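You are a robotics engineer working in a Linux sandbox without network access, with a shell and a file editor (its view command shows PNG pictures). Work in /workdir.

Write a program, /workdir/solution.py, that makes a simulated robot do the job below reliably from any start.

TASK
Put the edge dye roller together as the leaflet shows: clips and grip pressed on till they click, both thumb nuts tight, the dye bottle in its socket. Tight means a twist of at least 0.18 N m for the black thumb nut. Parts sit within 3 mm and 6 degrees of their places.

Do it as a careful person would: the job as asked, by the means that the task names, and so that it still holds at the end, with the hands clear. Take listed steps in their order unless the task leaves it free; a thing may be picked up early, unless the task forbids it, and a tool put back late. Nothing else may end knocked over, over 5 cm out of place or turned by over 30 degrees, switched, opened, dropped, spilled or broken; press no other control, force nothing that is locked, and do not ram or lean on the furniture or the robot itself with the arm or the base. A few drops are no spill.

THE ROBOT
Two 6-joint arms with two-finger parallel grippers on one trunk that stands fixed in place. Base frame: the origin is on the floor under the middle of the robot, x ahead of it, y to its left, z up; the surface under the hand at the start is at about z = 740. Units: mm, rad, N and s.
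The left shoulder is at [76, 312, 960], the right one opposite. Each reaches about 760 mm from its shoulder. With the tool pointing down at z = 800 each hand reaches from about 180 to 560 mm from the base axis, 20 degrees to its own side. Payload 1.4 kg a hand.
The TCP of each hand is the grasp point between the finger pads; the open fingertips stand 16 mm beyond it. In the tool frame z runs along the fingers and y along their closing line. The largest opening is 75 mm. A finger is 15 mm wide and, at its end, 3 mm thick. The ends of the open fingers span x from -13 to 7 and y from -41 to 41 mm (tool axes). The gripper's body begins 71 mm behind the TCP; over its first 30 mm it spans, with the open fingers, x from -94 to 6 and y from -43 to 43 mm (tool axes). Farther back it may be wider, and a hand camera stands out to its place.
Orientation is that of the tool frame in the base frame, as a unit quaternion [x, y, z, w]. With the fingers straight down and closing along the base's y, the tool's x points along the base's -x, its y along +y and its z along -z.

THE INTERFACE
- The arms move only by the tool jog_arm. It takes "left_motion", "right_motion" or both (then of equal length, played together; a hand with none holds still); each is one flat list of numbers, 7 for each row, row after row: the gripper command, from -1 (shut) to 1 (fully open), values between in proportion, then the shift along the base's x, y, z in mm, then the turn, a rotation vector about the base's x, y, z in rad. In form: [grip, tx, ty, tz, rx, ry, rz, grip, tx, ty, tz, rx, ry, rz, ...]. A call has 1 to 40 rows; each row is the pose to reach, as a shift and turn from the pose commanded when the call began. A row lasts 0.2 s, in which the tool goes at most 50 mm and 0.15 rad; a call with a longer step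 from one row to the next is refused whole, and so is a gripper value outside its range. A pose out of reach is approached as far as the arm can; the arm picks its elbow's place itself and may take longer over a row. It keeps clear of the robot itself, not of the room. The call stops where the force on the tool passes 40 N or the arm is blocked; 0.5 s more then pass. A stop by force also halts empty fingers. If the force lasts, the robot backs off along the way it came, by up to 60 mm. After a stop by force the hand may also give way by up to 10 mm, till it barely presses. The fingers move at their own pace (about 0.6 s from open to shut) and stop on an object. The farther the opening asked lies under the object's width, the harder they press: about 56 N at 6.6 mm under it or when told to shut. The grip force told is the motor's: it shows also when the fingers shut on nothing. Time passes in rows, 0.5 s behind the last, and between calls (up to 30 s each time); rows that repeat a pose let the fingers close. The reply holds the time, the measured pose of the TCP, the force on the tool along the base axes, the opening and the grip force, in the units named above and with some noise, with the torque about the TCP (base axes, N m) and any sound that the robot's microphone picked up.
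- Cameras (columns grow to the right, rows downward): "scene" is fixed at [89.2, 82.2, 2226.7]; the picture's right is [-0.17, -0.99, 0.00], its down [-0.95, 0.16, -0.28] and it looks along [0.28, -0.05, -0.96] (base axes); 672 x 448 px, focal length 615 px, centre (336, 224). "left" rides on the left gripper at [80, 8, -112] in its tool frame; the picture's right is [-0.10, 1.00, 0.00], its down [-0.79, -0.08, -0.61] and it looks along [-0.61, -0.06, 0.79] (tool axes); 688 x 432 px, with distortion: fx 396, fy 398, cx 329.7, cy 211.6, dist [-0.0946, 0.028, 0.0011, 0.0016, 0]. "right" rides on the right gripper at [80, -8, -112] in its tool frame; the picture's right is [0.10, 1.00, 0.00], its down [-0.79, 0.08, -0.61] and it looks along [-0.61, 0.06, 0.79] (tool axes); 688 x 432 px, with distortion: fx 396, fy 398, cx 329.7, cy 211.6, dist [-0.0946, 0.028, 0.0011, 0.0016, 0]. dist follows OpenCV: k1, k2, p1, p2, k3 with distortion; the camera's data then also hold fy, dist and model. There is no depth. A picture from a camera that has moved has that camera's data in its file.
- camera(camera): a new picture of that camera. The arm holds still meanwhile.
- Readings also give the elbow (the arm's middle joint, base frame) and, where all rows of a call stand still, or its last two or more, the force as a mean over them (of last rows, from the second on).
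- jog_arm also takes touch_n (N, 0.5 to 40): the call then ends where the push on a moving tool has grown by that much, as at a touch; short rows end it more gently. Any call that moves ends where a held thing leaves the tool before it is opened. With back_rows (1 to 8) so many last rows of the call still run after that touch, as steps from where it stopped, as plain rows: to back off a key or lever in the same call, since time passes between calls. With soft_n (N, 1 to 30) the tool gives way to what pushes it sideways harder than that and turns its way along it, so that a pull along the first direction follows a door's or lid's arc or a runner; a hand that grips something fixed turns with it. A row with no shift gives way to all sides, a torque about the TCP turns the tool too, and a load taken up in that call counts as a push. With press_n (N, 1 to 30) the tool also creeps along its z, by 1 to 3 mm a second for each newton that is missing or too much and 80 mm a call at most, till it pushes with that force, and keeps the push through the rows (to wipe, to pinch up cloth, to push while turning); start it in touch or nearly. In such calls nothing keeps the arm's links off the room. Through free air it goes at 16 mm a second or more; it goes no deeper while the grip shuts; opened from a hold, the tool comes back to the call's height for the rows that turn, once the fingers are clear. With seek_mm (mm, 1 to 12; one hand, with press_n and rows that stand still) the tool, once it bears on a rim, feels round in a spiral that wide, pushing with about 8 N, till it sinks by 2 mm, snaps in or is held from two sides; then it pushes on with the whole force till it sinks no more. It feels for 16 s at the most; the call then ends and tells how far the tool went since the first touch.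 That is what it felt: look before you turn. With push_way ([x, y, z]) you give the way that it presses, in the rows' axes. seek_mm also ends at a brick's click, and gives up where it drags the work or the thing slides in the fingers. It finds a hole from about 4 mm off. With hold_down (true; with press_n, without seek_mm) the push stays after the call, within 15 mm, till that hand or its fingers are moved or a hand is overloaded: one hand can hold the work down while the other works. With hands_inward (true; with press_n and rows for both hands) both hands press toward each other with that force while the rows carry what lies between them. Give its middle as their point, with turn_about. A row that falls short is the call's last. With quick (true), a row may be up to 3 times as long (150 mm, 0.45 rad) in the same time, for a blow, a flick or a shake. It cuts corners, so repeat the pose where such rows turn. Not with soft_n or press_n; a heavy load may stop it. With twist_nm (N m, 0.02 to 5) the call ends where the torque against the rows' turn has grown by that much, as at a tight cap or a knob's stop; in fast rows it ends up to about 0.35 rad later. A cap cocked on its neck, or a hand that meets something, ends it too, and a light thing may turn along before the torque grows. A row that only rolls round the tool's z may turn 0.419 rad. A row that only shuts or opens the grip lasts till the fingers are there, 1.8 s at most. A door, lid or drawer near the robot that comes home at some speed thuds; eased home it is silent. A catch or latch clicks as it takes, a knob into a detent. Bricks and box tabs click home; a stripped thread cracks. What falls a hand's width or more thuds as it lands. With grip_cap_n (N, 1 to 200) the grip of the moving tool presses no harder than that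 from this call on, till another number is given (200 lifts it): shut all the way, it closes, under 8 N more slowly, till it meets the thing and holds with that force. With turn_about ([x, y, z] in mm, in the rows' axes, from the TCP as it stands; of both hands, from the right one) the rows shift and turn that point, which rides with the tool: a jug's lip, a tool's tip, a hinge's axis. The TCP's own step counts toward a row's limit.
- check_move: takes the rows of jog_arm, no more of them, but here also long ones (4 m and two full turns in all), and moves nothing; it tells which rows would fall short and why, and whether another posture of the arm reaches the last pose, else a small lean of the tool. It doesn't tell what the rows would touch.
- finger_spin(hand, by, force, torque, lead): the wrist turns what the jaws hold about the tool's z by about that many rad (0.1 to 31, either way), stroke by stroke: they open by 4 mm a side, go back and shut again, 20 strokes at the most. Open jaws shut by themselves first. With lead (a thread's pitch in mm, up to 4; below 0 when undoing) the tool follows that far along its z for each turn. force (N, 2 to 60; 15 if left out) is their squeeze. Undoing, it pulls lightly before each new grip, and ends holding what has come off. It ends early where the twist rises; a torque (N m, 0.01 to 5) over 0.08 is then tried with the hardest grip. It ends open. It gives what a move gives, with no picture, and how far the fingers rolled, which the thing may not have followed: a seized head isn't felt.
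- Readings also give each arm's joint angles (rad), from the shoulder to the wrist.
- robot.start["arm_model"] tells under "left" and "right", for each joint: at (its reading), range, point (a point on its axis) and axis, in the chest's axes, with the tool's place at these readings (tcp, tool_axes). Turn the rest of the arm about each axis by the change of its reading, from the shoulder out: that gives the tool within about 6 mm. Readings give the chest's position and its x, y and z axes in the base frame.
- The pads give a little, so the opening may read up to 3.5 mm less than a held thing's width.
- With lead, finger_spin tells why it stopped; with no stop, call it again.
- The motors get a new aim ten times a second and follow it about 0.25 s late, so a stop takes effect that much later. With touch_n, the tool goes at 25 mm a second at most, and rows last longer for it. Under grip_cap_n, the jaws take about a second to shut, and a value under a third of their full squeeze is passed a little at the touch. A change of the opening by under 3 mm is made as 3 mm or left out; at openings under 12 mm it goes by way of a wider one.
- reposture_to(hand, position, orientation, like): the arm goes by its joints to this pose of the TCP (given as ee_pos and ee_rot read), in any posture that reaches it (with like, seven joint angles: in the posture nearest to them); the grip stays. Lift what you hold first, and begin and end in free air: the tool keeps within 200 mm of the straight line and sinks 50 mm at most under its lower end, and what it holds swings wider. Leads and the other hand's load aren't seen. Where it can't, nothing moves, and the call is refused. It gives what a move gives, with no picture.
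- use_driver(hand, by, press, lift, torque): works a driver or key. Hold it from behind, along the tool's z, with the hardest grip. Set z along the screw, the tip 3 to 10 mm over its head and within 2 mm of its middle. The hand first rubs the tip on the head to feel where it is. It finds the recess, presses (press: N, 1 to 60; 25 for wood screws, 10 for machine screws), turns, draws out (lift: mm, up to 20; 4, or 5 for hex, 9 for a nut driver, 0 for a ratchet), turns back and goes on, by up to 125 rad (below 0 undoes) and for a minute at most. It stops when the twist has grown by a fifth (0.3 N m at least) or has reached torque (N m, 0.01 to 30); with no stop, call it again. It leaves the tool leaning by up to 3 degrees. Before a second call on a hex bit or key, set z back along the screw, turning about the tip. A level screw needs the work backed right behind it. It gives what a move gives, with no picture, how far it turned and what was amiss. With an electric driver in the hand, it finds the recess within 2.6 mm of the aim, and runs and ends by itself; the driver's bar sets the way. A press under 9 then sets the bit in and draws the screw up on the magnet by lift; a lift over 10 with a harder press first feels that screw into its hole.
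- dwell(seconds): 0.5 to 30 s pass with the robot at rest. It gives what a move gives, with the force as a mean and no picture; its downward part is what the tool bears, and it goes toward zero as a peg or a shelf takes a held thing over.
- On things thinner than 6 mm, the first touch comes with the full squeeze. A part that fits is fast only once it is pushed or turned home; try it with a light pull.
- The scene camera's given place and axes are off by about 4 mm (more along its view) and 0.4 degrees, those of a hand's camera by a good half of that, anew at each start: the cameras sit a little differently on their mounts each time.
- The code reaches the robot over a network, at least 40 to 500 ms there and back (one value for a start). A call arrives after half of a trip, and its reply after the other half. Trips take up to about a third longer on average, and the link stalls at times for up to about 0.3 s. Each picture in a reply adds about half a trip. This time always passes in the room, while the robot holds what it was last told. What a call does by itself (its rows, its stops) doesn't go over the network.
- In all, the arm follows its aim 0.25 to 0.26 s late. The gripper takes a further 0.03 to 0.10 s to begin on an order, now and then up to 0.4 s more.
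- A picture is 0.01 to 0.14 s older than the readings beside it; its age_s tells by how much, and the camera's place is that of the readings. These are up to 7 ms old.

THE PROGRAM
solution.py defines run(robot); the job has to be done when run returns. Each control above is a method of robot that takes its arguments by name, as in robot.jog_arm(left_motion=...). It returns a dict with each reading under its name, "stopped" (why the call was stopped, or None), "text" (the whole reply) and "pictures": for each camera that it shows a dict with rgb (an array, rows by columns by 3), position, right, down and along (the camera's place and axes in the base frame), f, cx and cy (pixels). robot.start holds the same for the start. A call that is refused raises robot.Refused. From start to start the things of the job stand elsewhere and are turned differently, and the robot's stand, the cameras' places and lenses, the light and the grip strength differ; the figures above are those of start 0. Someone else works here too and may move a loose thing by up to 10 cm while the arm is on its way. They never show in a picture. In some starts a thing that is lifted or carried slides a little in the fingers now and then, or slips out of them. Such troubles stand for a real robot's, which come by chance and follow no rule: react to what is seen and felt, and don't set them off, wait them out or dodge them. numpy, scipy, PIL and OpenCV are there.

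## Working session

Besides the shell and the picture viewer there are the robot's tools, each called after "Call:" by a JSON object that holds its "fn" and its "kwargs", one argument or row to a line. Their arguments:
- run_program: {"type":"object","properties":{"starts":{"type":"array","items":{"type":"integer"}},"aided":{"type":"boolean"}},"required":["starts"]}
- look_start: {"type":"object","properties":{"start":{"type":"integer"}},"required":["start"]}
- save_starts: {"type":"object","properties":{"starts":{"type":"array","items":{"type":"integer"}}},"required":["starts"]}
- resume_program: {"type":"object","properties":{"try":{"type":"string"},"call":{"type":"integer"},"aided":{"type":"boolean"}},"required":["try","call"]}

Start 0 reads:
clock: 0.0
left_ee_pos: [250.4, 478.7, 992.8]
left_ee_rot: [-0.002, 1.0, 0.008, 0.0]
left_wrist_force: [0.5, 0.3, -0.2]
left_ft_torque: [0.0, 0.03, 0.0]
left_gripper_width: 75.0
left_gripper_force: 0.1
left_joint angles: [-0.644, 0.077, 0.0, 1.695, 1.36, 1.583, -0.641]
left_elbow: [92.0, 324.0, 1223.0]
right_ee_pos: [313.7, -112.9, 993.6]
right_ee_rot: [-0.001, 1.0, 0.004, 0.0]
right_wrist_force: [0.4, 0.0, -0.5]
right_ft_torque: [-0.04, 0.01, 0.0]
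right_gripper_width: 75.0
right_gripper_force: 0.0
right_joint angles: [0.559, 0.305, 0.0, 1.419, 1.414, 1.566, 0.557]
right_elbow: [143.9, -247.1, 1212.0]
chest position: [-0.1, 0.1, 960.1]
chest axes: [[1.0, 0.0, 0.0], [0.0, 1.0, 0.0], [0.0, 0.0, 1.0]]
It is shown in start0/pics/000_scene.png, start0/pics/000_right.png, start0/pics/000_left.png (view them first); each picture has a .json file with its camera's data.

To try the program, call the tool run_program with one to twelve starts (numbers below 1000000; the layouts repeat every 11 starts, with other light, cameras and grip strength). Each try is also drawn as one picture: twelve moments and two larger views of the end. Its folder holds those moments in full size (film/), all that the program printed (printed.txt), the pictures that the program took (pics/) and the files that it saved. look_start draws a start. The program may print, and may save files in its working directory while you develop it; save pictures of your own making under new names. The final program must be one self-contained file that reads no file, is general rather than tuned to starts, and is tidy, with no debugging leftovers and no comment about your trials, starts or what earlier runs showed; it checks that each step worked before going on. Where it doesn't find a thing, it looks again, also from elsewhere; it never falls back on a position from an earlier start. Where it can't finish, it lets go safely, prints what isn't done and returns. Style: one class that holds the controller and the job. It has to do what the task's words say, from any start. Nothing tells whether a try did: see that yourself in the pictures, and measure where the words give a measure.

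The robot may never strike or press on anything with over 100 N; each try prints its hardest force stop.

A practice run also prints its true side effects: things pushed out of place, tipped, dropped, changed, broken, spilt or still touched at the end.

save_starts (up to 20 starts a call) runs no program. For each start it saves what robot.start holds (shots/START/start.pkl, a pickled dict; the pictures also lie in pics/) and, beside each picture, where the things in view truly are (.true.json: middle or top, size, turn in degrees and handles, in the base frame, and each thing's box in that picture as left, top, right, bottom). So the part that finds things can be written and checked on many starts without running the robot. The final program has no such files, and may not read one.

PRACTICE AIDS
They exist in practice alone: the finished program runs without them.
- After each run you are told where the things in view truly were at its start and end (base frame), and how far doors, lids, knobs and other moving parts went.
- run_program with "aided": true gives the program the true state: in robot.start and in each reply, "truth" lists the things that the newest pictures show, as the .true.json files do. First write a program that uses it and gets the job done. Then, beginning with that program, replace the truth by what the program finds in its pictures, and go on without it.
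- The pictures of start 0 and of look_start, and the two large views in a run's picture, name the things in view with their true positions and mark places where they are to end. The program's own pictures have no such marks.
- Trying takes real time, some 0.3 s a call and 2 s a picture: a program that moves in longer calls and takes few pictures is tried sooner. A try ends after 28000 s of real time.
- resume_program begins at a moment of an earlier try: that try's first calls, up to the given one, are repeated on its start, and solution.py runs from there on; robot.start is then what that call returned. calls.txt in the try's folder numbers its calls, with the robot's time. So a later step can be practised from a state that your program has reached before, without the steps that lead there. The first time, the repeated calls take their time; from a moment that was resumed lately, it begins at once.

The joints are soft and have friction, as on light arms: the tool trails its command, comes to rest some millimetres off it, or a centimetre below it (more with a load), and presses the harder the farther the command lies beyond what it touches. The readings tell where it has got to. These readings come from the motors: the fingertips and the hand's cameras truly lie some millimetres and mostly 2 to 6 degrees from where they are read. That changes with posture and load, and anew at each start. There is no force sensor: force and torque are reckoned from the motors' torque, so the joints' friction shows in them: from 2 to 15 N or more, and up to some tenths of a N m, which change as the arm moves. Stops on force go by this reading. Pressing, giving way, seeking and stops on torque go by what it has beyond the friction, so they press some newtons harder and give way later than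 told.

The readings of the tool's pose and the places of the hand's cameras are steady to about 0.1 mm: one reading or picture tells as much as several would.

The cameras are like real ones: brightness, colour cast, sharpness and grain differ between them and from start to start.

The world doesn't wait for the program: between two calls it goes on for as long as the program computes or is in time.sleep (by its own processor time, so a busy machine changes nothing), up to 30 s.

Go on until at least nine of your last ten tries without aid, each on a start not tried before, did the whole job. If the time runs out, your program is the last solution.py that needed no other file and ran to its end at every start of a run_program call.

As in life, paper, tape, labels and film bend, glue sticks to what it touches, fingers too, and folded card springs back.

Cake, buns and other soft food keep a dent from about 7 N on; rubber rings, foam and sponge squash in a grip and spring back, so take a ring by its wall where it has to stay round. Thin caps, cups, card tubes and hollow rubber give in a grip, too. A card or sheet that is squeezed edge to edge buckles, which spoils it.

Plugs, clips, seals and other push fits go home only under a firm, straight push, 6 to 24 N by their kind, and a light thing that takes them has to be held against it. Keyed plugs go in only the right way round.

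```bash
cd /workdir; ls -laR . | head -50; for f in start0/pics/*.json; do echo $f; cat $f; echo; done; nproc; free -g; python3 -V
```

```text
.:
total 16
drwxr-xr-x  4 agent agent 4096 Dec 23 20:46 .
drwxr-xr-x 22 root  root  4096 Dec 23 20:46 ..
drwxr-xr-x  2 agent agent 4096 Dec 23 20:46 pics
drwxr-xr-x  3 agent agent 4096 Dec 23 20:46 start0

./pics:
total 8
drwxr-xr-x 2 agent agent 4096 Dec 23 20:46 .
drwxr-xr-x 4 agent agent 4096 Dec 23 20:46 ..

./start0:
total 12
drwxr-xr-x 3 agent agent 4096 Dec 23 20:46 .
drwxr-xr-x 4 agent agent 4096 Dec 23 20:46 ..
drwxr-xr-x 2 agent agent 4096 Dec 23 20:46 pics

./start0/pics:
total 1136
drwxr-xr-x 2 agent agent   4096 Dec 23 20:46 .
drwxr-xr-x 3 agent agent   4096 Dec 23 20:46 ..
-rw-r--r-- 1 agent agent    274 Jan  1  1970 000_left.json
-rw-r--r-- 1 agent agent 341562 Jan  1  1970 000_left.png
-rw-r--r-- 1 agent agent    273 Jan  1  1970 000_right.json
-rw-r--r-- 1 agent agent 379286 Jan  1  1970 000_right.png
-rw-r--r-- 1 agent agent    194 Jan  1  1970 000_scene.json
-rw-r--r-- 1 agent agent 417203 Jan  1  1970 000_scene.png
start0/pics/000_left.json
{"position": [171.1, 484.6, 1103.6], "right": [0.0929, 0.9956, 0.0141], "down": [0.7873, -0.0821, 0.6112], "along": [0.6096, -0.0458, -0.7914], "f": 396.0, "cx": 329.7, "cy": 211.6, "fy": 398.0, "dist": [-0.0946, 0.028, 0.0011, 0.0016, 0], "model": "radial", "age_s": 0.112}
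start0/pics/000_right.json
{"position": [234.3, -121.4, 1104.6], "right": [-0.0999, 0.995, 0.0059], "down": [0.7869, 0.0753, 0.6124], "along": [0.6089, 0.0658, -0.7905], "f": 396.0, "cx": 329.7, "cy": 211.6, "fy": 398.0, "dist": [-0.0946, 0.028, 0.0011, 0.0016, 0], "model": "radial", "age_s": 0.106}
start0/pics/000_scene.json
{"position": [89.2, 82.2, 2226.7], "right": [-0.1668, -0.986, 0.0], "down": [-0.9467, 0.1602, -0.2795], "along": [0.2756, -0.0466, -0.9601], "f": 615.4, "cx": 336.0, "cy": 224.0, "age_s": 0.108}
2
               total        used        free      shared  buff/cache   available
Mem:               3           0           3           0           0           3
Swap:              0           0           0
Python 3.13.15
```

View /workdir/start0/pics/000_scene.png

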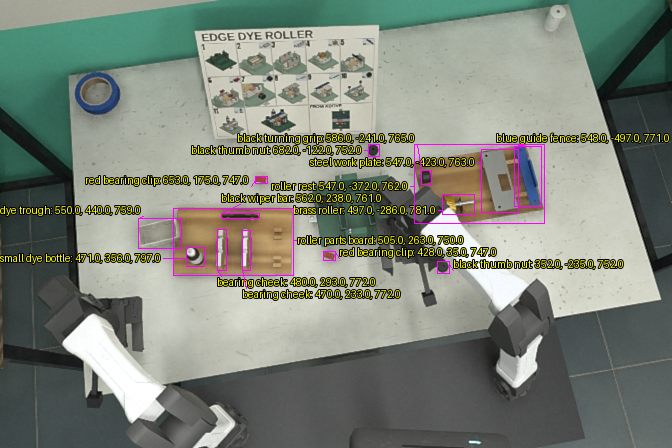

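View /workdir/start0/pics/000_right.png

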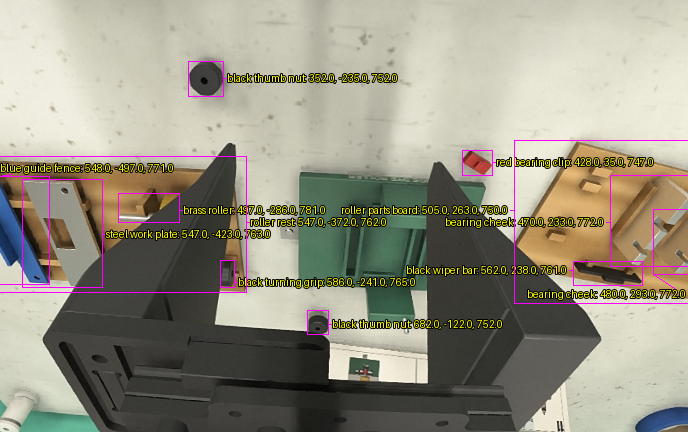

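View /workdir/start0/pics/000_left.png

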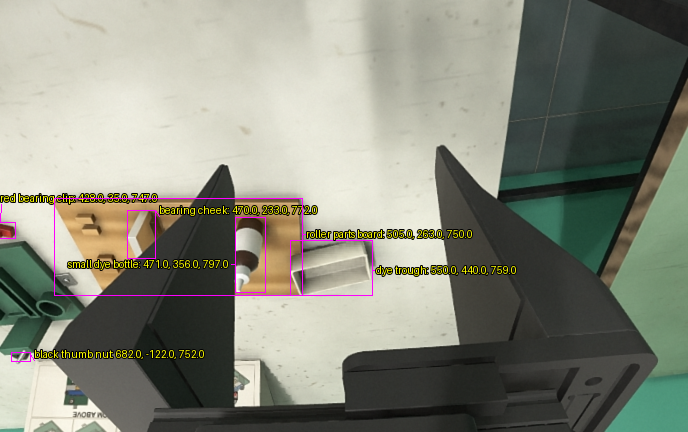

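Call:
{"fn": "save_starts", "kwargs": {
  "starts": [0,1,2,3,4,5,6,7,8,9,10,11,12,13,14,15,16,17,18,19]
}}

```text
shots/0: start.pkl, pics/000_scene.true.json, pics/000_right.true.json, pics/000_left.true.json
shots/1: start.pkl, pics/000_scene.true.json, pics/000_right.true.json, pics/000_left.true.json
shots/2: start.pkl, pics/000_scene.true.json, pics/000_right.true.json, pics/000_left.true.json
shots/3: start.pkl, pics/000_scene.true.json, pics/000_right.true.json, pics/000_left.true.json
shots/4: start.pkl, pics/000_scene.true.json, pics/000_right.true.json, pics/000_left.true.json
shots/5: start.pkl, pics/000_scene.true.json, pics/000_right.true.json, pics/000_left.true.json
shots/6: start.pkl, pics/000_scene.true.json, pics/000_right.true.json, pics/000_left.true.json
shots/7: start.pkl, pics/000_scene.true.json, pics/000_right.true.json, pics/000_left.true.json
shots/8: start.pkl, pics/000_scene.true.json, pics/000_right.true.json, pics/000_left.true.json
shots/9: start.pkl, pics/000_scene.true.json, pics/000_right.true.json, pics/000_left.true.json
shots/10: start.pkl, pics/000_scene.true.json, pics/000_right.true.json, pics/000_left.true.json
shots/11: start.pkl, pics/000_scene.true.json, pics/000_right.true.json, pics/000_left.true.json
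shots/12: start.pkl, pics/000_scene.true.json, pics/000_right.true.json, pics/000_left.true.json
shots/13: start.pkl, pics/000_scene.true.json, pics/000_right.true.json, pics/000_left.true.json
shots/14: start.pkl, pics/000_scene.true.json, pics/000_right.true.json, pics/000_left.true.json
shots/15: start.pkl, pics/000_scene.true.json, pics/000_right.true.json, pics/000_left.true.json
shots/16: start.pkl, pics/000_scene.true.json, pics/000_right.true.json, pics/000_left.true.json
shots/17: start.pkl, pics/000_scene.true.json, pics/000_right.true.json, pics/000_left.true.json
shots/18: start.pkl, pics/000_scene.true.json, pics/000_right.true.json, pics/000_left.true.json
shots/19: start.pkl, pics/000_scene.true.json, pics/000_right.true.json, pics/000_left.true.json
```

Call:
{"fn": "look_start", "kwargs": {
  "start": 1
}}

```text
clock: 0.0
left_ee_pos: [296.5, 402.2, 992.5]
left_ee_rot: [-0.001, 1.0, 0.005, -0.003]
left_wrist_force: [-0.1, -0.4, -0.1]
left_ft_torque: [0.0, -0.01, -0.02]
left_gripper_width: 74.9
left_gripper_force: 0.0
left_joint angles: [-0.342, 0.103, 0.0, 1.669, 1.372, 1.583, -0.342]
left_elbow: [104.1, 315.9, 1223.2]
right_ee_pos: [326.5, -221.8, 993.6]
right_ee_rot: [0.0, 1.0, 0.003, 0.002]
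right_wrist_force: [0.2, -0.2, 0.3]
right_ft_torque: [0.04, 0.01, 0.01]
right_gripper_width: 74.9
right_gripper_force: 0.0
right_joint angles: [0.244, 0.18, 0.0, 1.574, 1.382, 1.566, 0.244]
right_elbow: [125.0, -284.0, 1220.0]
chest position: [0.1, -0.0, 960.0]
chest axes: [[1.0, 0.0, 0.0], [0.0, 1.0, 0.0], [0.0, 0.0, 1.0]]
pictures: runs/002_start1/pics/000_scene.png, runs/002_start1/pics/000_right.png, runs/002_start1/pics/000_left.png
```

```bash
cd /workdir; ls -R shots/0; python3 -c "
import pickle,json
d=pickle.load(open('shots/0/start.pkl','rb'))
for k,v in d.items():
    if k=='pictures':
        for c,p in v.items(): print(c,{a:(b if a!='rgb' else b.shape) for a,b in p.items()})
    else: print(k,':',v)
"; cat shots/0/pics/000_scene.true.json
```

```text
shots/0:
pics
start.pkl

shots/0/pics:
000_left.json
000_left.png
000_left.true.json
000_right.json
000_right.png
000_right.true.json
000_scene.json
000_scene.png
000_scene.true.json
stopped : None
text : clock: 0.0
left_ee_pos: [250.4, 478.7, 992.8]
left_ee_rot: [-0.002, 1.0, 0.008, 0.0]
left_wrist_force: [0.5, 0.3, -0.2]
left_ft_torque: [0.0, 0.03, 0.0]
left_gripper_width: 75.0
left_gripper_force: 0.1
left_joint angles: [-0.644, 0.077, 0.0, 1.695, 1.36, 1.583, -0.641]
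left_elbow: [92.0, 324.0, 1223.0]
right_ee_pos: [313.7, -112.9, 993.6]
right_ee_rot: [-0.001, 1.0, 0.004, 0.0]
right_wrist_force: [0.4, 0.0, -0.5]
right_ft_torque: [-0.04, 0.01, 0.0]
right_gripper_width: 75.0
right_gripper_force: 0.0
right_joint angles: [0.559, 0.305, 0.0, 1.419, 1.414, 1.566, 0.557]
right_elbow: [143.9, -247.1, 1212.0]
chest position: [-0.1, 0.1, 960.1]
chest axes: [[1.0, 0.0, 0.0], [0.0, 1.0, 0.0], [0.0, 0.0, 1.0]]
clock : 0.0
left_ee_pos : [250.4, 478.7, 992.8]
left_ee_rot : [-0.002, 1.0, 0.008, 0.0]
left_wrist_force : [0.5, 0.3, -0.2]
left_ft_torque : [0.0, 0.03, 0.0]
left_gripper_width : 75.0
left_gripper_force : 0.1
left_joint angles : [-0.644, 0.077, 0.0, 1.695, 1.36, 1.583, -0.641]
left_elbow : [92.0, 324.0, 1223.0]
right_ee_pos : [313.7, -112.9, 993.6]
right_ee_rot : [-0.001, 1.0, 0.004, 0.0]
right_wrist_force : [0.4, 0.0, -0.5]
right_ft_torque : [-0.04, 0.01, 0.0]
right_gripper_width : 75.0
right_gripper_force : 0.0
right_joint angles : [0.559, 0.305, 0.0, 1.419, 1.414, 1.566, 0.557]
right_elbow : [143.9, -247.1, 1212.0]
chest position : [-0.1, 0.1, 960.1]
chest axes : [[1.0, 0.0, 0.0], [0.0, 1.0, 0.0], [0.0, 0.0, 1.0]]
scene {'position': array([  89.2,   82.2, 2226.7]), 'right': array([-0.1668, -0.986 ,  0.    ]), 'down': array([-0.9467,  0.1602, -0.2795]), 'along': array([ 0.2756, -0.0466, -0.9601]), 'f': 615.4, 'cx': 336.0, 'cy': 224.0, 'age_s': 0.108, 'rgb': (448, 672, 3)}
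right {'position': array([ 234.3, -121.4, 1104.6]), 'right': array([-0.0999,  0.995 ,  0.0059]), 'down': array([0.7869, 0.0753, 0.6124]), 'along': array([ 0.6089,  0.0658, -0.7905]), 'f': 396.0, 'cx': 329.7, 'cy': 211.6, 'fy': 398.0, 'dist': array([-0.0946,  0.028 ,  0.0011,  0.0016,  0.    ]), 'model': 'radial', 'age_s': 0.106, 'rgb': (432, 688, 3)}
left {'position': array([ 171.1,  484.6, 1103.6]), 'right': array([0.0929, 0.9956, 0.0141]), 'down': array([ 0.7873, -0.0821,  0.6112]), 'along': array([ 0.6096, -0.0458, -0.7914]), 'f': 396.0, 'cx': 329.7, 'cy': 211.6, 'fy': 398.0, 'dist': array([-0.0946,  0.028 ,  0.0011,  0.0016,  0.    ]), 'model': 'radial', 'age_s': 0.112, 'rgb': (432, 688, 3)}
arm_model : {'left': {'at': [-0.64472, 0.07679, 0.0, 1.69489, 1.35996, 1.58266, -0.64071], 'range': [[-2.58309, 3.01942], [-1.53589, 2.05949], [0.0, 0.0], [0.03491, 3.05433], [-1.53589, 1.53589], [0.03491, 3.10669], [-2.05949, 2.05949]], 'point': [[60.0, 300.0, -40.9], [76.0, 312.0, 0.0], [76.0, 312.0, 0.0], [92.2, 324.2, 263.2], [293.7, 475.6, 273.1], [325.8, 499.8, 199.5], [294.3, 476.6, 163.8]], 'axis': [[0.0, 0.0, -1.0], [-0.6009, 0.7993, 0.0], [0.0, 0.0, 0.0], [-0.6009, 0.7993, 0.0], [-0.6009, 0.7993, 0.0], [0.7993, 0.6009, 0.0098], [-0.0007, -0.0154, 0.9999]], 'slides': [False, False, False, False, False, False, False], 'tcp': [250.4, 478.5, 32.8], 'tool_axes': [[-1.0, -0.004, -0.0008], [-0.004, 0.9999, 0.0154], [0.0007, 0.0154, -0.9999]]}, 'right': {'at': [0.55851, 0.30561, 0.0, 1.41843, 1.41372, 1.56486, 0.55659], 'range': [[-2.58309, 3.01942], [-1.53589, 2.05949], [0.0, 0.0], [0.03491, 3.05433], [-1.53589, 1.53589], [0.03491, 3.10669], [-2.05949, 2.05949]], 'point': [[60.0, -300.0, -40.9], [76.9, -289.4, 0.0], [76.9, -289.4, 0.0], [144.3, -247.3, 251.8], [357.4, -114.1,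 273.7], [391.2, -93.1, 199.8], [357.7, -113.7, 164.4]], 'axis': [[0.0, 0.0, 1.0], [-0.53, 0.848, 0.0], [0.0, 0.0, 0.0], [-0.53, 0.848, 0.0], [-0.53, 0.848, 0.0], [-0.848, -0.53, -0.0039], [0.0002, 0.0071, -1.0]], 'slides': [False, False, False, False, False, False, False], 'tcp': [313.7, -112.9, 33.4], 'tool_axes': [[-1.0, -0.002, -0.0002], [-0.002, 1.0, 0.0071], [0.0002, 0.0071, -1.0]]}}
{"time_s": 0.0, "things": [{"name": "dye trough", "centre": [550.0, 440.0, 759.0], "size": [52.0, 96.0, 28.0], "yaw": 3.0, "tilt": 6, "foot_top_z": [740.0, 779.0], "box": [138, 218, 181, 248]}, {"name": "small dye bottle", "centre": [471.0, 356.0, 797.0], "size": [32.0, 32.0, 97.0], "yaw": 77.0, "tilt": 0, "foot_top_z": [749.0, 846.0], "box": [186, 247, 204, 266]}, {"name": "bearing cheek", "centre": [480.0, 293.0, 772.0], "size": [10.0, 90.0, 46.0], "yaw": -100.0, "tilt": 0, "foot_top_z": [749.0, 795.0], "box": [217, 229, 226, 270]}, {"name": "bearing cheek", "centre": [470.0, 233.0, 772.0], "size": [10.0, 90.0, 46.0], "yaw": -100.0, "tilt": 0, "foot_top_z": [749.0, 795.0], "box": [242, 230, 250, 270]}, {"name": "black wiper bar", "centre": [562.0, 238.0, 761.0], "size": [92.0, 5.0, 24.0], "yaw": -100.0, "tilt": 0, "foot_top_z": [749.0, 773.0], "box": [221, 213, 259, 218]}, {"name": "brass roller", "centre": [497.0, -286.0, 781.0], "size": [56.0, 56.0, 110.0], "yaw": -180.0, "tilt": 90, "foot_top_z": [748.0, 814.0], "box": [442, 194, 474, 214]}, {"name": "steel work plate", "centre": [547.0, -423.0, 763.0], "size": [58.0, 160.0, 5.0], "yaw": -90.0, "tilt": 0, "foot_top_z": [761.0, 766.0], "box": [481, 149, 518, 212]}, {"name": "blue guide fence", "centre": [548.0, -497.0, 771.0], "size": [27.0, 160.0, 20.0], "yaw": -90.0, "tilt": 0, "foot_top_z": [761.0, 781.0], "box": [514, 146, 541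, 206]}, {"name": "red bearing clip", "centre": [428.0, 35.0, 747.0], "size": [14.0, 28.0, 14.0], "yaw": 153.0, "tilt": 180, "foot_top_z": [740.0, 754.0], "box": [323, 251, 335, 260]}, {"name": "red bearing clip", "centre": [653.0, 175.0, 747.0], "size": [14.0, 28.0, 14.0], "yaw": -17.0, "tilt": 0, "foot_top_z": [740.0, 755.0], "box": [255, 176, 267, 183]}, {"name": "black turning grip", "centre": [586.0, -241.0, 765.0], "size": [32.0, 32.0, 21.0], "yaw": -90.0, "tilt": 89, "foot_top_z": [749.0, 781.0], "box": [421, 170, 431, 184]}, {"name": "black thumb nut", "centre": [352.0, -235.0, 752.0], "size": [28.0, 28.0, 25.0], "yaw": -77.0, "tilt": 0, "foot_top_z": [740.0, 765.0], "box": [437, 261, 449, 273]}, {"name": "black thumb nut", "centre": [682.0, -122.0, 752.0], "size": [28.0, 28.0, 25.0], "yaw": -34.0, "tilt": 0, "foot_top_z": [740.0, 765.0], "box": [368, 144, 379, 156]}, {"name": "roller parts board", "centre": [505.0, 263.0, 750.0], "size": [290.0, 170.0, 21.0], "yaw": -100.0, "tilt": 0, "foot_top_z": [740.0, 761.0], "box": [173, 208, 293, 275]}, {"name": "roller rest", "centre": [547.0, -372.0, 762.0], "size": [300.0, 180.0, 44.0], "yaw": -90.0, "tilt": 0, "foot_top_z": [740.0, 784.0], "box": [414, 144, 544, 223]}]}
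```

View /workdir/runs/002_start1/pics/000_scene.png

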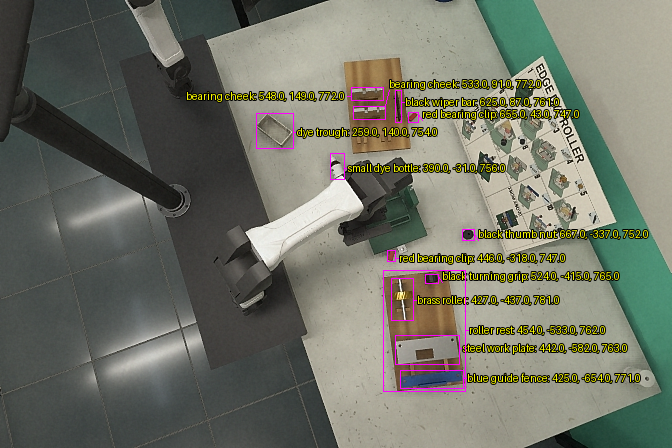

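```bash
cd /workdir; mkdir -p tmp; python3 -c "
import pickle,json,numpy as np,cv2
for g in range(3):
    ims=[]
    for s in range(g*4,g*4+4):
        d=pickle.load(open(f'shots/{s}/start.pkl','rb'))
        im=d['scene']['rgb'].copy() if 'scene' in d else d['pictures']['scene']['rgb'].copy()
        cv2.putText(im,str(s),(10,30),0,1,(255,0,0),2)
        ims.append(im)
    M=np.vstack([np.hstack(ims[:2]),np.hstack(ims[2:])])
    cv2.imwrite(f'tmp/m{g}.png',M[:,:,::-1])
print(d.keys())
for s in range(20):
    d=pickle.load(open(f'shots/{s}/start.pkl','rb'))
    sc=d['scene'] if 'scene' in d else d['pictures']['scene']
    print(s,sc['position'],sc['along'],sc['f'],sc['rgb'].shape, d['left_ee_pos'],d['right_ee_pos'],d['chest position'])
"
python3 -c "
import json
for s in range(13):
    t=json.load(open(f'/workdir/shots/{s}/pics/000_scene.true.json'))
    print('--',s)
    for x in t['things']: print('  ',x['name'],x['centre'],x['yaw'],x['tilt'],x['foot_top_z'],x['size'])
"
```

```text
dict_keys(['stopped', 'text', 'clock', 'left_ee_pos', 'left_ee_rot', 'left_wrist_force', 'left_ft_torque', 'left_gripper_width', 'left_gripper_force', 'left_joint angles', 'left_elbow', 'right_ee_pos', 'right_ee_rot', 'right_wrist_force', 'right_ft_torque', 'right_gripper_width', 'right_gripper_force', 'right_joint angles', 'right_elbow', 'chest position', 'chest axes', 'pictures', 'arm_model'])
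0 [  89.2   82.2 2226.7] [ 0.2756 -0.0466 -0.9601] 615.4 (448, 672, 3) [250.4, 478.7, 992.8] [313.7, -112.9, 993.6] [-0.1, 0.1, 960.1]
1 [ 262.2 -384.1 1920.8] [ 0.0611  0.1681 -0.9839] 422.9 (448, 672, 3) [296.5, 402.2, 992.5] [326.5, -221.8, 993.6] [0.1, -0.0, 960.0]
2 [ 237.5  219.5 1931.5] [ 0.2177 -0.1811 -0.9591] 543.1 (448, 672, 3) [249.0, 480.2, 992.4] [313.2, -116.0, 993.2] [-0.1, 0.0, 960.0]
3 [ 219.5  -76.  1953.7] [ 0.1866  0.0741 -0.9796] 513.2 (448, 672, 3) [244.6, 481.1, 992.4] [276.1, -440.7, 991.7] [0.2, -0.0, 959.9]
4 [ 230.1 -106.4 1907.8] [ 0.1555  0.1353 -0.9785] 346.8 (448, 672, 3) [260.8, 467.4, 992.0] [304.4, -135.8, 993.2] [-0.0, 0.1, 960.1]
5 [ 276.2   10.9 1929.4] [ 0.2231  0.001  -0.9748] 534.6 (448, 672, 3) [261.3, 464.6, 1014.0] [264.5, -462.8, 991.8] [-0.1, -0.0, 960.1]
6 [ 311.6  193.9 1892.1] [ 0.1232 -0.1386 -0.9827] 429.1 (448, 672, 3) [238.0, 488.6, 992.6] [260.5, -83.2, 1014.3] [0.1, -0.0, 960.1]
7 [ 2.4580e+02 -1.3000e+00  1.9101e+03] [ 0.1921  0.0663 -0.9791] 520.4 (448, 672, 3) [238.1, 494.2, 992.6] [282.2, -431.4, 991.6] [0.1, -0.1, 959.9]
8 [ 214.3   -7.2 1885.3] [ 0.2074  0.067  -0.976 ] 465.8 (448, 672, 3) [243.0, 483.3, 992.6] [276.2, -438.2, 989.1] [0.2, -0.0, 959.9]
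9 [ 281.5  149.1 1899.2] [ 0.1305 -0.0944 -0.9869] 550.5 (448, 672, 3) [295.7, 160.5, 993.5] [288.3, -425.1, 990.2] [0.2, -0.0, 959.9]
10 [  58.7  317.5 2189.5] [ 0.2409 -0.1561 -0.9579] 615.4 (448, 672, 3) [285.9, 271.1, 1019.7] [310.2, -371.1, 990.3] [-0.1, 0.1, 960.3]
11 [ 322.5  286.8 1881.8] [ 0.1727 -0.2817 -0.9438] 455.9 (448, 672, 3) [250.3, 478.4, 991.7] [273.0, -445.9, 990.9] [-0.1, 0.1, 960.0]
12 [ 250.8 -137.9 1949.4] [ 0.1534  0.0441 -0.9872] 506.6 (448, 672, 3) [298.9, 403.8, 1016.6] [212.2, -512.0, 993.4] [-0.2, -0.0, 960.1]
13 [ 119.8  -19.7 1914.9] [ 0.3283  0.0491 -0.9433] 527.6 (448, 672, 3) [248.6, 479.3, 992.6] [274.3, -444.6, 1023.2] [0.1, 0.1, 960.0]
14 [ 244.3 -112.8 1957.4] [ 0.1446  0.0945 -0.985 ] 479.6 (448, 672, 3) [245.7, 482.3, 992.7] [276.9, -441.7, 991.0] [-0.1, -0.1, 959.9]
15 [ 158.9  -28.1 2255.6] [ 0.1924  0.0522 -0.9799] 615.4 (448, 672, 3) [258.8, 464.6, 1019.3] [312.5, -115.2, 993.3] [-0.3, 0.0, 960.0]
16 [ 299.6  -37.1 1933.9] [ 0.1502  0.0528 -0.9872] 512.8 (448, 672, 3) [262.7, 466.0, 991.9] [264.9, -463.4, 994.5] [0.0, 0.0, 960.0]
17 [ 238.   371.6 2128.7] [ 0.1562 -0.2488 -0.9559] 599.8 (448, 672, 3) [292.3, 161.1, 993.4] [267.8, -50.2, 993.7] [0.2, -0.0, 960.0]
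18 [ 198.2  -17.2 1895.8] [ 0.2338  0.0803 -0.969 ] 531.1 (448, 672, 3) [238.1, 494.3, 992.6] [282.2, -431.4, 991.4] [0.0, -0.1, 960.0]
19 [ 128.4  -30.6 2224.7] [ 0.2494  0.0776 -0.9653] 615.4 (448, 672, 3) [243.7, 484.6, 993.3] [277.4, -439.2, 989.1] [-0.1, 0.0, 959.9]
-- 0
   dye trough [550.0, 440.0, 759.0] 3.0 6 [740.0, 779.0] [52.0, 96.0, 28.0]
   small dye bottle [471.0, 356.0, 797.0] 77.0 0 [749.0, 846.0] [32.0, 32.0, 97.0]
   bearing cheek [480.0, 293.0, 772.0] -100.0 0 [749.0, 795.0] [10.0, 90.0, 46.0]
   bearing cheek [470.0, 233.0, 772.0] -100.0 0 [749.0, 795.0] [10.0, 90.0, 46.0]
   black wiper bar [562.0, 238.0, 761.0] -100.0 0 [749.0, 773.0] [92.0, 5.0, 24.0]
   brass roller [497.0, -286.0, 781.0] -180.0 90 [748.0, 814.0] [56.0, 56.0, 110.0]
   steel work plate [547.0, -423.0, 763.0] -90.0 0 [761.0, 766.0] [58.0, 160.0, 5.0]
   blue guide fence [548.0, -497.0, 771.0] -90.0 0 [761.0, 781.0] [27.0, 160.0, 20.0]
   red bearing clip [428.0, 35.0, 747.0] 153.0 180 [740.0, 754.0] [14.0, 28.0, 14.0]
   red bearing clip [653.0, 175.0, 747.0] -17.0 0 [740.0, 755.0] [14.0, 28.0, 14.0]
   black turning grip [586.0, -241.0, 765.0] -90.0 89 [749.0, 781.0] [32.0, 32.0, 21.0]
   black thumb nut [352.0, -235.0, 752.0] -77.0 0 [740.0, 765.0] [28.0, 28.0, 25.0]
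   black thumb nut [682.0, -122.0, 752.0] -34.0 0 [740.0, 765.0] [28.0, 28.0, 25.0]
   roller parts board [505.0, 263.0, 750.0] -100.0 0 [740.0, 761.0] [290.0, 170.0, 21.0]
   roller rest [547.0, -372.0, 762.0] -90.0 0 [740.0, 784.0] [300.0, 180.0, 44.0]
-- 1
   dye trough [259.0, 140.0, 754.0] -148.0 0 [740.0, 768.0] [52.0, 96.0, 28.0]
   small dye bottle [390.0, -31.0, 756.0] -178.0 90 [735.0, 777.0] [32.0, 32.0, 97.0]
   bearing cheek [548.0, 149.0, 772.0] -105.0 0 [749.0, 795.0] [10.0, 90.0, 46.0]
   bearing cheek [533.0, 91.0, 772.0] -105.0 0 [749.0, 795.0] [10.0, 90.0, 46.0]
   black wiper bar [625.0, 87.0, 761.0] -105.0 0 [749.0, 773.0] [92.0, 5.0, 24.0]
   brass roller [427.0, -437.0, 781.0] 166.0 90 [748.0, 814.0] [56.0, 56.0, 110.0]
   steel work plate [442.0, -582.0, 763.0] -104.0 0 [761.0, 766.0] [58.0, 160.0, 5.0]
   blue guide fence [425.0, -654.0, 771.0] -104.0 0 [761.0, 781.0] [27.0, 160.0, 20.0]
   red bearing clip [446.0, -318.0, 747.0] 143.0 0 [740.0, 755.0] [14.0, 28.0, 14.0]
   red bearing clip [655.0, 43.0, 747.0] 115.0 0 [740.0, 755.0] [14.0, 28.0, 14.0]
   black turning grip [524.0, -415.0, 765.0] -104.0 89 [749.0, 781.0] [32.0, 32.0, 21.0]
   black thumb nut [344.0, -206.0, 752.0] -35.0 0 [740.0, 765.0] [28.0, 28.0, 25.0]
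   black thumb nut [667.0, -337.0, 752.0] -46.0 0 [740.0, 765.0] [28.0, 28.0, 25.0]
   roller rest [454.0, -533.0, 762.0] -104.0 0 [740.0, 784.0] [300.0, 180.0, 44.0]
-- 2
   dye trough [398.0, 382.0, 763.0] 158.0 0 [749.0, 777.0] [52.0, 96.0, 28.0]
   small dye bottle [503.0, 533.0, 756.0] 19.0 90 [734.0, 777.0] [32.0, 32.0, 97.0]
   bearing cheek [473.0, 322.0, 772.0] -71.0 0 [749.0, 795.0] [10.0, 90.0, 46.0]
   bearing cheek [492.0, 265.0, 772.0] -71.0 0 [749.0, 795.0] [10.0, 90.0, 46.0]
   black wiper bar [571.0, 313.0, 761.0] -71.0 0 [749.0, 773.0] [92.0, 5.0, 24.0]
   brass roller [534.0, -246.0, 781.0] 158.0 90 [748.0, 814.0] [56.0, 56.0, 110.0]
   steel work plate [529.0, -392.0, 763.0] -112.0 0 [761.0, 766.0] [58.0, 160.0, 5.0]
   blue guide fence [501.0, -461.0, 771.0] -112.0 0 [761.0, 781.0] [27.0, 160.0, 20.0]
   red bearing clip [660.0, -21.0, 747.0] 33.0 0 [740.0, 755.0] [14.0, 28.0, 14.0]
   red bearing clip [526.0, -1.0, 759.0] 98.0 0 [752.0, 767.0] [14.0, 28.0, 14.0]
   black turning grip [634.0, -238.0, 765.0] -112.0 89 [749.0, 781.0] [32.0, 32.0, 21.0]
   black thumb nut [362.0, -116.0, 752.0] -31.0 0 [740.0, 765.0] [28.0, 28.0, 25.0]
   black thumb nut [364.0, -20.0, 752.0] 111.0 0 [740.0, 765.0] [28.0, 28.0, 25.0]
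   roller parts board [510.0, 308.0, 750.0] -71.0 0 [740.0, 761.0] [290.0, 170.0, 21.0]
   roller rest [548.0, -344.0, 762.0] -112.0 0 [740.0, 784.0] [300.0, 180.0, 44.0]
-- 3
   dye trough [500.0, 471.0, 754.0] -37.0 0 [740.0, 768.0] [52.0, 96.0, 28.0]
   small dye bottle [734.0, 278.0, 789.0] -108.0 0 [740.0, 837.0] [32.0, 32.0, 97.0]
   bearing cheek [529.0, 266.0, 772.0] -92.0 0 [749.0, 795.0] [10.0, 90.0, 46.0]
   bearing cheek [527.0, 206.0, 772.0] -92.0 0 [749.0, 795.0] [10.0, 90.0, 46.0]
   black wiper bar [617.0, 222.0, 761.0] -92.0 0 [749.0, 773.0] [92.0, 5.0, 24.0]
   brass roller [417.0, -236.0, 781.0] 171.0 90 [748.0, 814.0] [56.0, 56.0, 110.0]
   steel work plate [444.0, -379.0, 763.0] -99.0 0 [761.0, 766.0] [58.0, 160.0, 5.0]
   blue guide fence [432.0, -452.0, 771.0] -99.0 0 [761.0, 781.0] [27.0, 160.0, 20.0]
   red bearing clip [662.0, 180.0, 747.0] -27.0 0 [740.0, 755.0] [14.0, 28.0, 14.0]
   red bearing clip [428.0, 284.0, 747.0] 176.0 0 [740.0, 755.0] [14.0, 28.0, 14.0]
   black turning grip [512.0, -205.0, 765.0] -99.0 89 [749.0, 781.0] [32.0, 32.0, 21.0]
   black thumb nut [585.0, -581.0, 752.0] -7.0 0 [740.0, 765.0] [28.0, 28.0, 25.0]
   black thumb nut [703.0, -226.0, 752.0] -65.0 0 [740.0, 765.0] [28.0, 28.0, 25.0]
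   roller rest [452.0, -328.0, 762.0] -99.0 0 [740.0, 784.0] [300.0, 180.0, 44.0]
-- 4
   dye trough [701.0, 373.0, 754.0] -147.0 0 [740.0, 768.0] [52.0, 96.0, 28.0]
   small dye bottle [656.0, 231.0, 789.0] 147.0 0 [740.0, 837.0] [32.0, 32.0, 97.0]
   bearing cheek [467.0, 266.0, 772.0] -94.0 0 [749.0, 795.0] [10.0, 90.0, 46.0]
   bearing cheek [463.0, 206.0, 772.0] -94.0 0 [749.0, 795.0] [10.0, 90.0, 46.0]
   black wiper bar [554.0, 220.0, 761.0] -94.0 0 [749.0, 773.0] [92.0, 5.0, 24.0]
   brass roller [380.0, -271.0, 781.0] 173.0 90 [748.0, 814.0] [56.0, 56.0, 110.0]
   steel work plate [413.0, -413.0, 763.0] -97.0 0 [761.0, 766.0] [58.0, 160.0, 5.0]
   blue guide fence [404.0, -487.0, 771.0] -97.0 0 [761.0, 781.0] [27.0, 160.0, 20.0]
   red bearing clip [576.0, 418.0, 747.0] -70.0 0 [740.0, 755.0] [14.0, 28.0, 14.0]
   red bearing clip [406.0, 68.0, 747.0] 77.0 90 [740.0, 754.0] [14.0, 28.0, 14.0]
   black turning grip [474.0, -237.0, 765.0] -97.0 89 [749.0, 781.0] [32.0, 32.0, 21.0]
   black thumb nut [379.0, -62.0, 752.0] 152.0 0 [740.0, 765.0] [28.0, 28.0, 25.0]
   black thumb nut [404.0, -159.0, 752.0] -92.0 0 [740.0, 765.0] [28.0, 28.0, 25.0]
   roller rest [419.0, -362.0, 762.0] -97.0 0 [740.0, 784.0] [300.0, 180.0, 44.0]
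   roller parts board [495.0, 239.0, 750.0] -94.0 0 [740.0, 761.0] [290.0, 170.0, 21.0]
-- 5
   dye trough [546.0, 399.0, 763.0] -47.0 0 [749.0, 777.0] [52.0, 96.0, 28.0]
   small dye bottle [756.0, 382.0, 789.0] -171.0 0 [740.0, 837.0] [32.0, 32.0, 97.0]
   bearing cheek [503.0, 292.0, 772.0] -91.0 0 [749.0, 795.0] [10.0, 90.0, 46.0]
   bearing cheek [502.0, 232.0, 772.0] -91.0 0 [749.0, 795.0] [10.0, 90.0, 46.0]
   black wiper bar [592.0, 251.0, 761.0] -91.0 0 [749.0, 773.0] [92.0, 5.0, 24.0]
   brass roller [505.0, -296.0, 781.0] 159.0 90 [748.0, 814.0] [56.0, 56.0, 110.0]
   steel work plate [502.0, -442.0, 763.0] -111.0 0 [761.0, 766.0] [58.0, 160.0, 5.0]
   blue guide fence [475.0, -511.0, 771.0] -111.0 0 [761.0, 781.0] [27.0, 160.0, 20.0]
   red bearing clip [407.0, 247.0, 747.0] 120.0 0 [740.0, 755.0] [14.0, 28.0, 14.0]
   red bearing clip [669.0, -50.0, 747.0] 153.0 0 [740.0, 755.0] [14.0, 28.0, 14.0]
   black turning grip [605.0, -287.0, 765.0] -111.0 89 [749.0, 781.0] [32.0, 32.0, 21.0]
   black thumb nut [662.0, 104.0, 752.0] -11.0 0 [740.0, 765.0] [28.0, 28.0, 25.0]
   black thumb nut [387.0, -67.0, 752.0] 148.0 0 [740.0, 765.0] [28.0, 28.0, 25.0]
   roller rest [520.0, -394.0, 762.0] -111.0 0 [740.0, 784.0] [300.0, 180.0, 44.0]
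   roller parts board [533.0, 267.0, 750.0] -91.0 0 [740.0, 761.0] [290.0, 170.0, 21.0]
-- 6
   dye trough [652.0, 233.0, 754.0] -86.0 0 [740.0, 768.0] [52.0, 96.0, 28.0]
   small dye bottle [470.0, 131.0, 768.0] 14.0 90 [746.0, 789.0] [32.0, 32.0, 97.0]
   bearing cheek [398.0, 354.0, 772.0] -80.0 0 [749.0, 795.0] [10.0, 90.0, 46.0]
   bearing cheek [409.0, 295.0, 772.0] -80.0 0 [749.0, 795.0] [10.0, 90.0, 46.0]
   black wiper bar [494.0, 330.0, 761.0] -80.0 0 [749.0, 773.0] [92.0, 5.0, 24.0]
   brass roller [416.0, -182.0, 781.0] 152.0 90 [748.0, 814.0] [56.0, 56.0, 110.0]
   steel work plate [396.0, -326.0, 763.0] -118.0 0 [761.0, 766.0] [58.0, 160.0, 5.0]
   blue guide fence [361.0, -392.0, 771.0] -118.0 0 [761.0, 781.0] [27.0, 160.0, 20.0]
   red bearing clip [426.0, 52.0, 747.0] -35.0 0 [740.0, 755.0] [14.0, 28.0, 14.0]
   red bearing clip [424.0, 232.0, 756.0] 30.0 0 [749.0, 763.0] [14.0, 28.0, 14.0]
   black turning grip [516.0, -184.0, 765.0] -118.0 89 [749.0, 781.0] [32.0, 32.0, 21.0]
   black thumb nut [682.0, 114.0, 752.0] -48.0 0 [740.0, 765.0] [28.0, 28.0, 25.0]
   black thumb nut [654.0, -62.0, 752.0] -104.0 0 [740.0, 765.0] [28.0, 28.0, 25.0]
   roller parts board [432.0, 334.0, 750.0] -80.0 0 [740.0, 761.0] [290.0, 170.0, 21.0]
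   roller rest [419.0, -281.0, 762.0] -118.0 0 [740.0, 784.0] [300.0, 180.0, 44.0]
-- 7
   dye trough [440.0, 486.0, 763.0] -166.0 0 [749.0, 777.0] [52.0, 96.0, 28.0]
   small dye bottle [707.0, 416.0, 789.0] -98.0 0 [740.0, 837.0] [32.0, 32.0, 97.0]
   bearing cheek [489.0, 373.0, 772.0] -92.0 0 [749.0, 795.0] [10.0, 90.0, 46.0]
   bearing cheek [486.0, 313.0, 772.0] -92.0 0 [749.0, 795.0] [10.0, 90.0, 46.0]
   black wiper bar [577.0, 329.0, 761.0] -92.0 0 [749.0, 773.0] [92.0, 5.0, 24.0]
   brass roller [430.0, -175.0, 781.0] -176.0 90 [748.0, 814.0] [56.0, 56.0, 110.0]
   steel work plate [489.0, -308.0, 763.0] -86.0 0 [761.0, 766.0] [58.0, 160.0, 5.0]
   blue guide fence [494.0, -383.0, 771.0] -86.0 0 [761.0, 781.0] [27.0, 160.0, 20.0]
   red bearing clip [503.0, 173.0, 747.0] -104.0 0 [740.0, 755.0] [14.0, 28.0, 14.0]
   red bearing clip [630.0, 168.0, 747.0] 48.0 0 [740.0, 755.0] [14.0, 28.0, 14.0]
   black turning grip [517.0, -124.0, 765.0] -86.0 89 [749.0, 781.0] [32.0, 32.0, 21.0]
   black thumb nut [530.0, -494.0, 752.0] -33.0 0 [740.0, 765.0] [28.0, 28.0, 25.0]
   black thumb nut [735.0, -214.0, 752.0] 127.0 0 [740.0, 765.0] [28.0, 28.0, 25.0]
   roller rest [485.0, -258.0, 762.0] -86.0 0 [740.0, 784.0] [300.0, 180.0, 44.0]
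   roller parts board [518.0, 347.0, 750.0] -92.0 0 [740.0, 761.0] [290.0, 170.0, 21.0]
-- 8
   dye trough [364.0, 333.0, 763.0] 103.0 11 [740.0, 785.0] [52.0, 96.0, 28.0]
   small dye bottle [673.0, 212.0, 789.0] 105.0 0 [740.0, 837.0] [32.0, 32.0, 97.0]
   bearing cheek [447.0, 252.0, 772.0] -75.0 0 [749.0, 795.0] [10.0, 90.0, 46.0]
   bearing cheek [463.0, 194.0, 772.0] -75.0 0 [749.0, 795.0] [10.0, 90.0, 46.0]
   black wiper bar [544.0, 237.0, 761.0] -75.0 0 [749.0, 773.0] [92.0, 5.0, 24.0]
   brass roller [409.0, -231.0, 781.0] 167.0 90 [748.0, 814.0] [56.0, 56.0, 110.0]
   steel work plate [425.0, -376.0, 763.0] -103.0 0 [761.0, 766.0] [58.0, 160.0, 5.0]
   blue guide fence [407.0, -448.0, 771.0] -103.0 0 [761.0, 781.0] [27.0, 160.0, 20.0]
   red bearing clip [418.0, 8.0, 747.0] -54.0 0 [740.0, 755.0] [14.0, 28.0, 14.0]
   red bearing clip [552.0, 435.0, 747.0] 111.0 0 [740.0, 755.0] [14.0, 28.0, 14.0]
   black turning grip [506.0, -208.0, 765.0] -103.0 89 [749.0, 781.0] [32.0, 32.0, 21.0]
   black thumb nut [650.0, -57.0, 752.0] 107.0 0 [740.0, 765.0] [28.0, 28.0, 25.0]
   black thumb nut [616.0, -237.0, 752.0] -159.0 180 [740.0, 765.0] [28.0, 28.0, 25.0]
   roller rest [437.0, -326.0, 762.0] -103.0 0 [740.0, 784.0] [300.0, 180.0, 44.0]
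   roller parts board [482.0, 236.0, 750.0] -75.0 0 [740.0, 761.0] [290.0, 170.0, 21.0]
-- 9
   dye trough [348.0, 356.0, 754.0] 119.0 0 [740.0, 768.0] [52.0, 96.0, 28.0]
   small dye bottle [547.0, 551.0, 789.0] -63.0 0 [740.0, 837.0] [32.0, 32.0, 97.0]
   bearing cheek [508.0, 375.0, 772.0] -90.0 0 [749.0, 795.0] [10.0, 90.0, 46.0]
   bearing cheek [508.0, 315.0, 772.0] -90.0 0 [749.0, 795.0] [10.0, 90.0, 46.0]
   black wiper bar [598.0, 335.0, 761.0] -90.0 0 [749.0, 773.0] [92.0, 5.0, 24.0]
   brass roller [435.0, -165.0, 781.0] -179.0 90 [748.0, 814.0] [56.0, 56.0, 110.0]
   steel work plate [488.0, -300.0, 763.0] -89.0 0 [761.0, 766.0] [58.0, 160.0, 5.0]
   blue guide fence [489.0, -375.0, 771.0] -89.0 0 [761.0, 781.0] [27.0, 160.0, 20.0]
   red bearing clip [432.0, 280.0, 747.0] 169.0 90 [740.0, 754.0] [14.0, 28.0, 14.0]
   red bearing clip [667.0, 241.0, 747.0] -138.0 0 [740.0, 755.0] [14.0, 28.0, 14.0]
   black turning grip [524.0, -118.0, 765.0] -89.0 89 [749.0, 781.0] [32.0, 32.0, 21.0]
   black thumb nut [351.0, -14.0, 752.0] 19.0 0 [740.0, 765.0] [28.0, 28.0, 25.0]
   black thumb nut [690.0, -75.0, 752.0] -8.0 0 [740.0, 765.0] [28.0, 28.0, 25.0]
   roller rest [487.0, -249.0, 762.0] -89.0 0 [740.0, 784.0] [300.0, 180.0, 44.0]
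   roller parts board [538.0, 350.0, 750.0] -90.0 0 [740.0, 761.0] [290.0, 170.0, 21.0]
-- 10
   dye trough [670.0, 349.0, 754.0] -100.0 0 [740.0, 768.0] [52.0, 96.0, 28.0]
   small dye bottle [319.0, 294.0, 789.0] -51.0 0 [740.0, 837.0] [32.0, 32.0, 97.0]
   bearing cheek [463.0, 554.0, 772.0] -86.0 0 [749.0, 795.0] [10.0, 90.0, 46.0]
   bearing cheek [466.0, 495.0, 772.0] -86.0 0 [749.0, 795.0] [10.0, 90.0, 46.0]
   black wiper bar [555.0, 520.0, 761.0] -86.0 0 [749.0, 773.0] [92.0, 5.0, 24.0]
   brass roller [530.0, -15.0, 781.0] 157.0 90 [748.0, 814.0] [56.0, 56.0, 110.0]
   steel work plate [522.0, -161.0, 763.0] -113.0 0 [761.0, 766.0] [58.0, 160.0, 5.0]
   blue guide fence [493.0, -229.0, 771.0] -113.0 0 [761.0, 781.0] [27.0, 160.0, 20.0]
   red bearing clip [384.0, 602.0, 747.0] 66.0 0 [740.0, 755.0] [14.0, 28.0, 14.0]
   red bearing clip [423.0, 368.0, 748.0] 51.0 27 [735.0, 761.0] [14.0, 28.0, 14.0]
   black turning grip [630.0, -9.0, 765.0] -113.0 89 [749.0, 781.0] [32.0, 32.0, 21.0]
   black thumb nut [661.0, -49.0, 761.0] 64.0 0 [749.0, 774.0] [28.0, 28.0, 25.0]
   black thumb nut [591.0, 104.0, 752.0] 33.0 0 [740.0, 765.0] [28.0, 28.0, 25.0]
   roller rest [542.0, -114.0, 762.0] -113.0 0 [740.0, 784.0] [300.0, 180.0, 44.0]
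   roller parts board [494.0, 531.0, 750.0] -86.0 0 [740.0, 761.0] [290.0, 170.0, 21.0]
-- 11
   dye trough [550.0, 440.0, 759.0] 3.0 6 [740.0, 779.0] [52.0, 96.0, 28.0]
   small dye bottle [471.0, 356.0, 797.0] 77.0 0 [749.0, 846.0] [32.0, 32.0, 97.0]
   bearing cheek [480.0, 293.0, 772.0] -100.0 0 [749.0, 795.0] [10.0, 90.0, 46.0]
   bearing cheek [470.0, 233.0, 772.0] -100.0 0 [749.0, 795.0] [10.0, 90.0, 46.0]
   black wiper bar [562.0, 238.0, 761.0] -100.0 0 [749.0, 773.0] [92.0, 5.0, 24.0]
   brass roller [497.0, -286.0, 781.0] -180.0 90 [748.0, 814.0] [56.0, 56.0, 110.0]
   steel work plate [547.0, -423.0, 763.0] -90.0 0 [761.0, 766.0] [58.0, 160.0, 5.0]
   blue guide fence [548.0, -497.0, 771.0] -90.0 0 [761.0, 781.0] [27.0, 160.0, 20.0]
   red bearing clip [428.0, 35.0, 747.0] 153.0 180 [740.0, 754.0] [14.0, 28.0, 14.0]
   red bearing clip [653.0, 175.0, 747.0] -17.0 0 [740.0, 755.0] [14.0, 28.0, 14.0]
   black turning grip [586.0, -241.0, 765.0] -90.0 89 [749.0, 781.0] [32.0, 32.0, 21.0]
   black thumb nut [352.0, -235.0, 752.0] -77.0 0 [740.0, 765.0] [28.0, 28.0, 25.0]
   black thumb nut [682.0, -122.0, 752.0] -34.0 0 [740.0, 765.0] [28.0, 28.0, 25.0]
   roller rest [547.0, -372.0, 762.0] -90.0 0 [740.0, 784.0] [300.0, 180.0, 44.0]
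   roller parts board [505.0, 263.0, 750.0] -100.0 0 [740.0, 761.0] [290.0, 170.0, 21.0]
-- 12
   dye trough [259.0, 140.0, 754.0] -148.0 0 [740.0, 768.0] [52.0, 96.0, 28.0]
   small dye bottle [390.0, -31.0, 756.0] -178.0 90 [735.0, 777.0] [32.0, 32.0, 97.0]
   bearing cheek [548.0, 149.0, 772.0] -105.0 0 [749.0, 795.0] [10.0, 90.0, 46.0]
   bearing cheek [533.0, 91.0, 772.0] -105.0 0 [749.0, 795.0] [10.0, 90.0, 46.0]
   black wiper bar [625.0, 87.0, 761.0] -105.0 0 [749.0, 773.0] [92.0, 5.0, 24.0]
   brass roller [427.0, -437.0, 781.0] 166.0 90 [748.0, 814.0] [56.0, 56.0, 110.0]
   steel work plate [442.0, -582.0, 763.0] -104.0 0 [761.0, 766.0] [58.0, 160.0, 5.0]
   blue guide fence [425.0, -654.0, 771.0] -104.0 0 [761.0, 781.0] [27.0, 160.0, 20.0]
   red bearing clip [446.0, -318.0, 747.0] 143.0 0 [740.0, 755.0] [14.0, 28.0, 14.0]
   red bearing clip [655.0, 43.0, 747.0] 115.0 0 [740.0, 755.0] [14.0, 28.0, 14.0]
   black turning grip [524.0, -415.0, 765.0] -104.0 89 [749.0, 781.0] [32.0, 32.0, 21.0]
   black thumb nut [344.0, -206.0, 752.0] -35.0 0 [740.0, 765.0] [28.0, 28.0, 25.0]
   black thumb nut [667.0, -337.0, 752.0] -46.0 0 [740.0, 765.0] [28.0, 28.0, 25.0]
   roller rest [454.0, -533.0, 762.0] -104.0 0 [740.0, 784.0] [300.0, 180.0, 44.0]
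```

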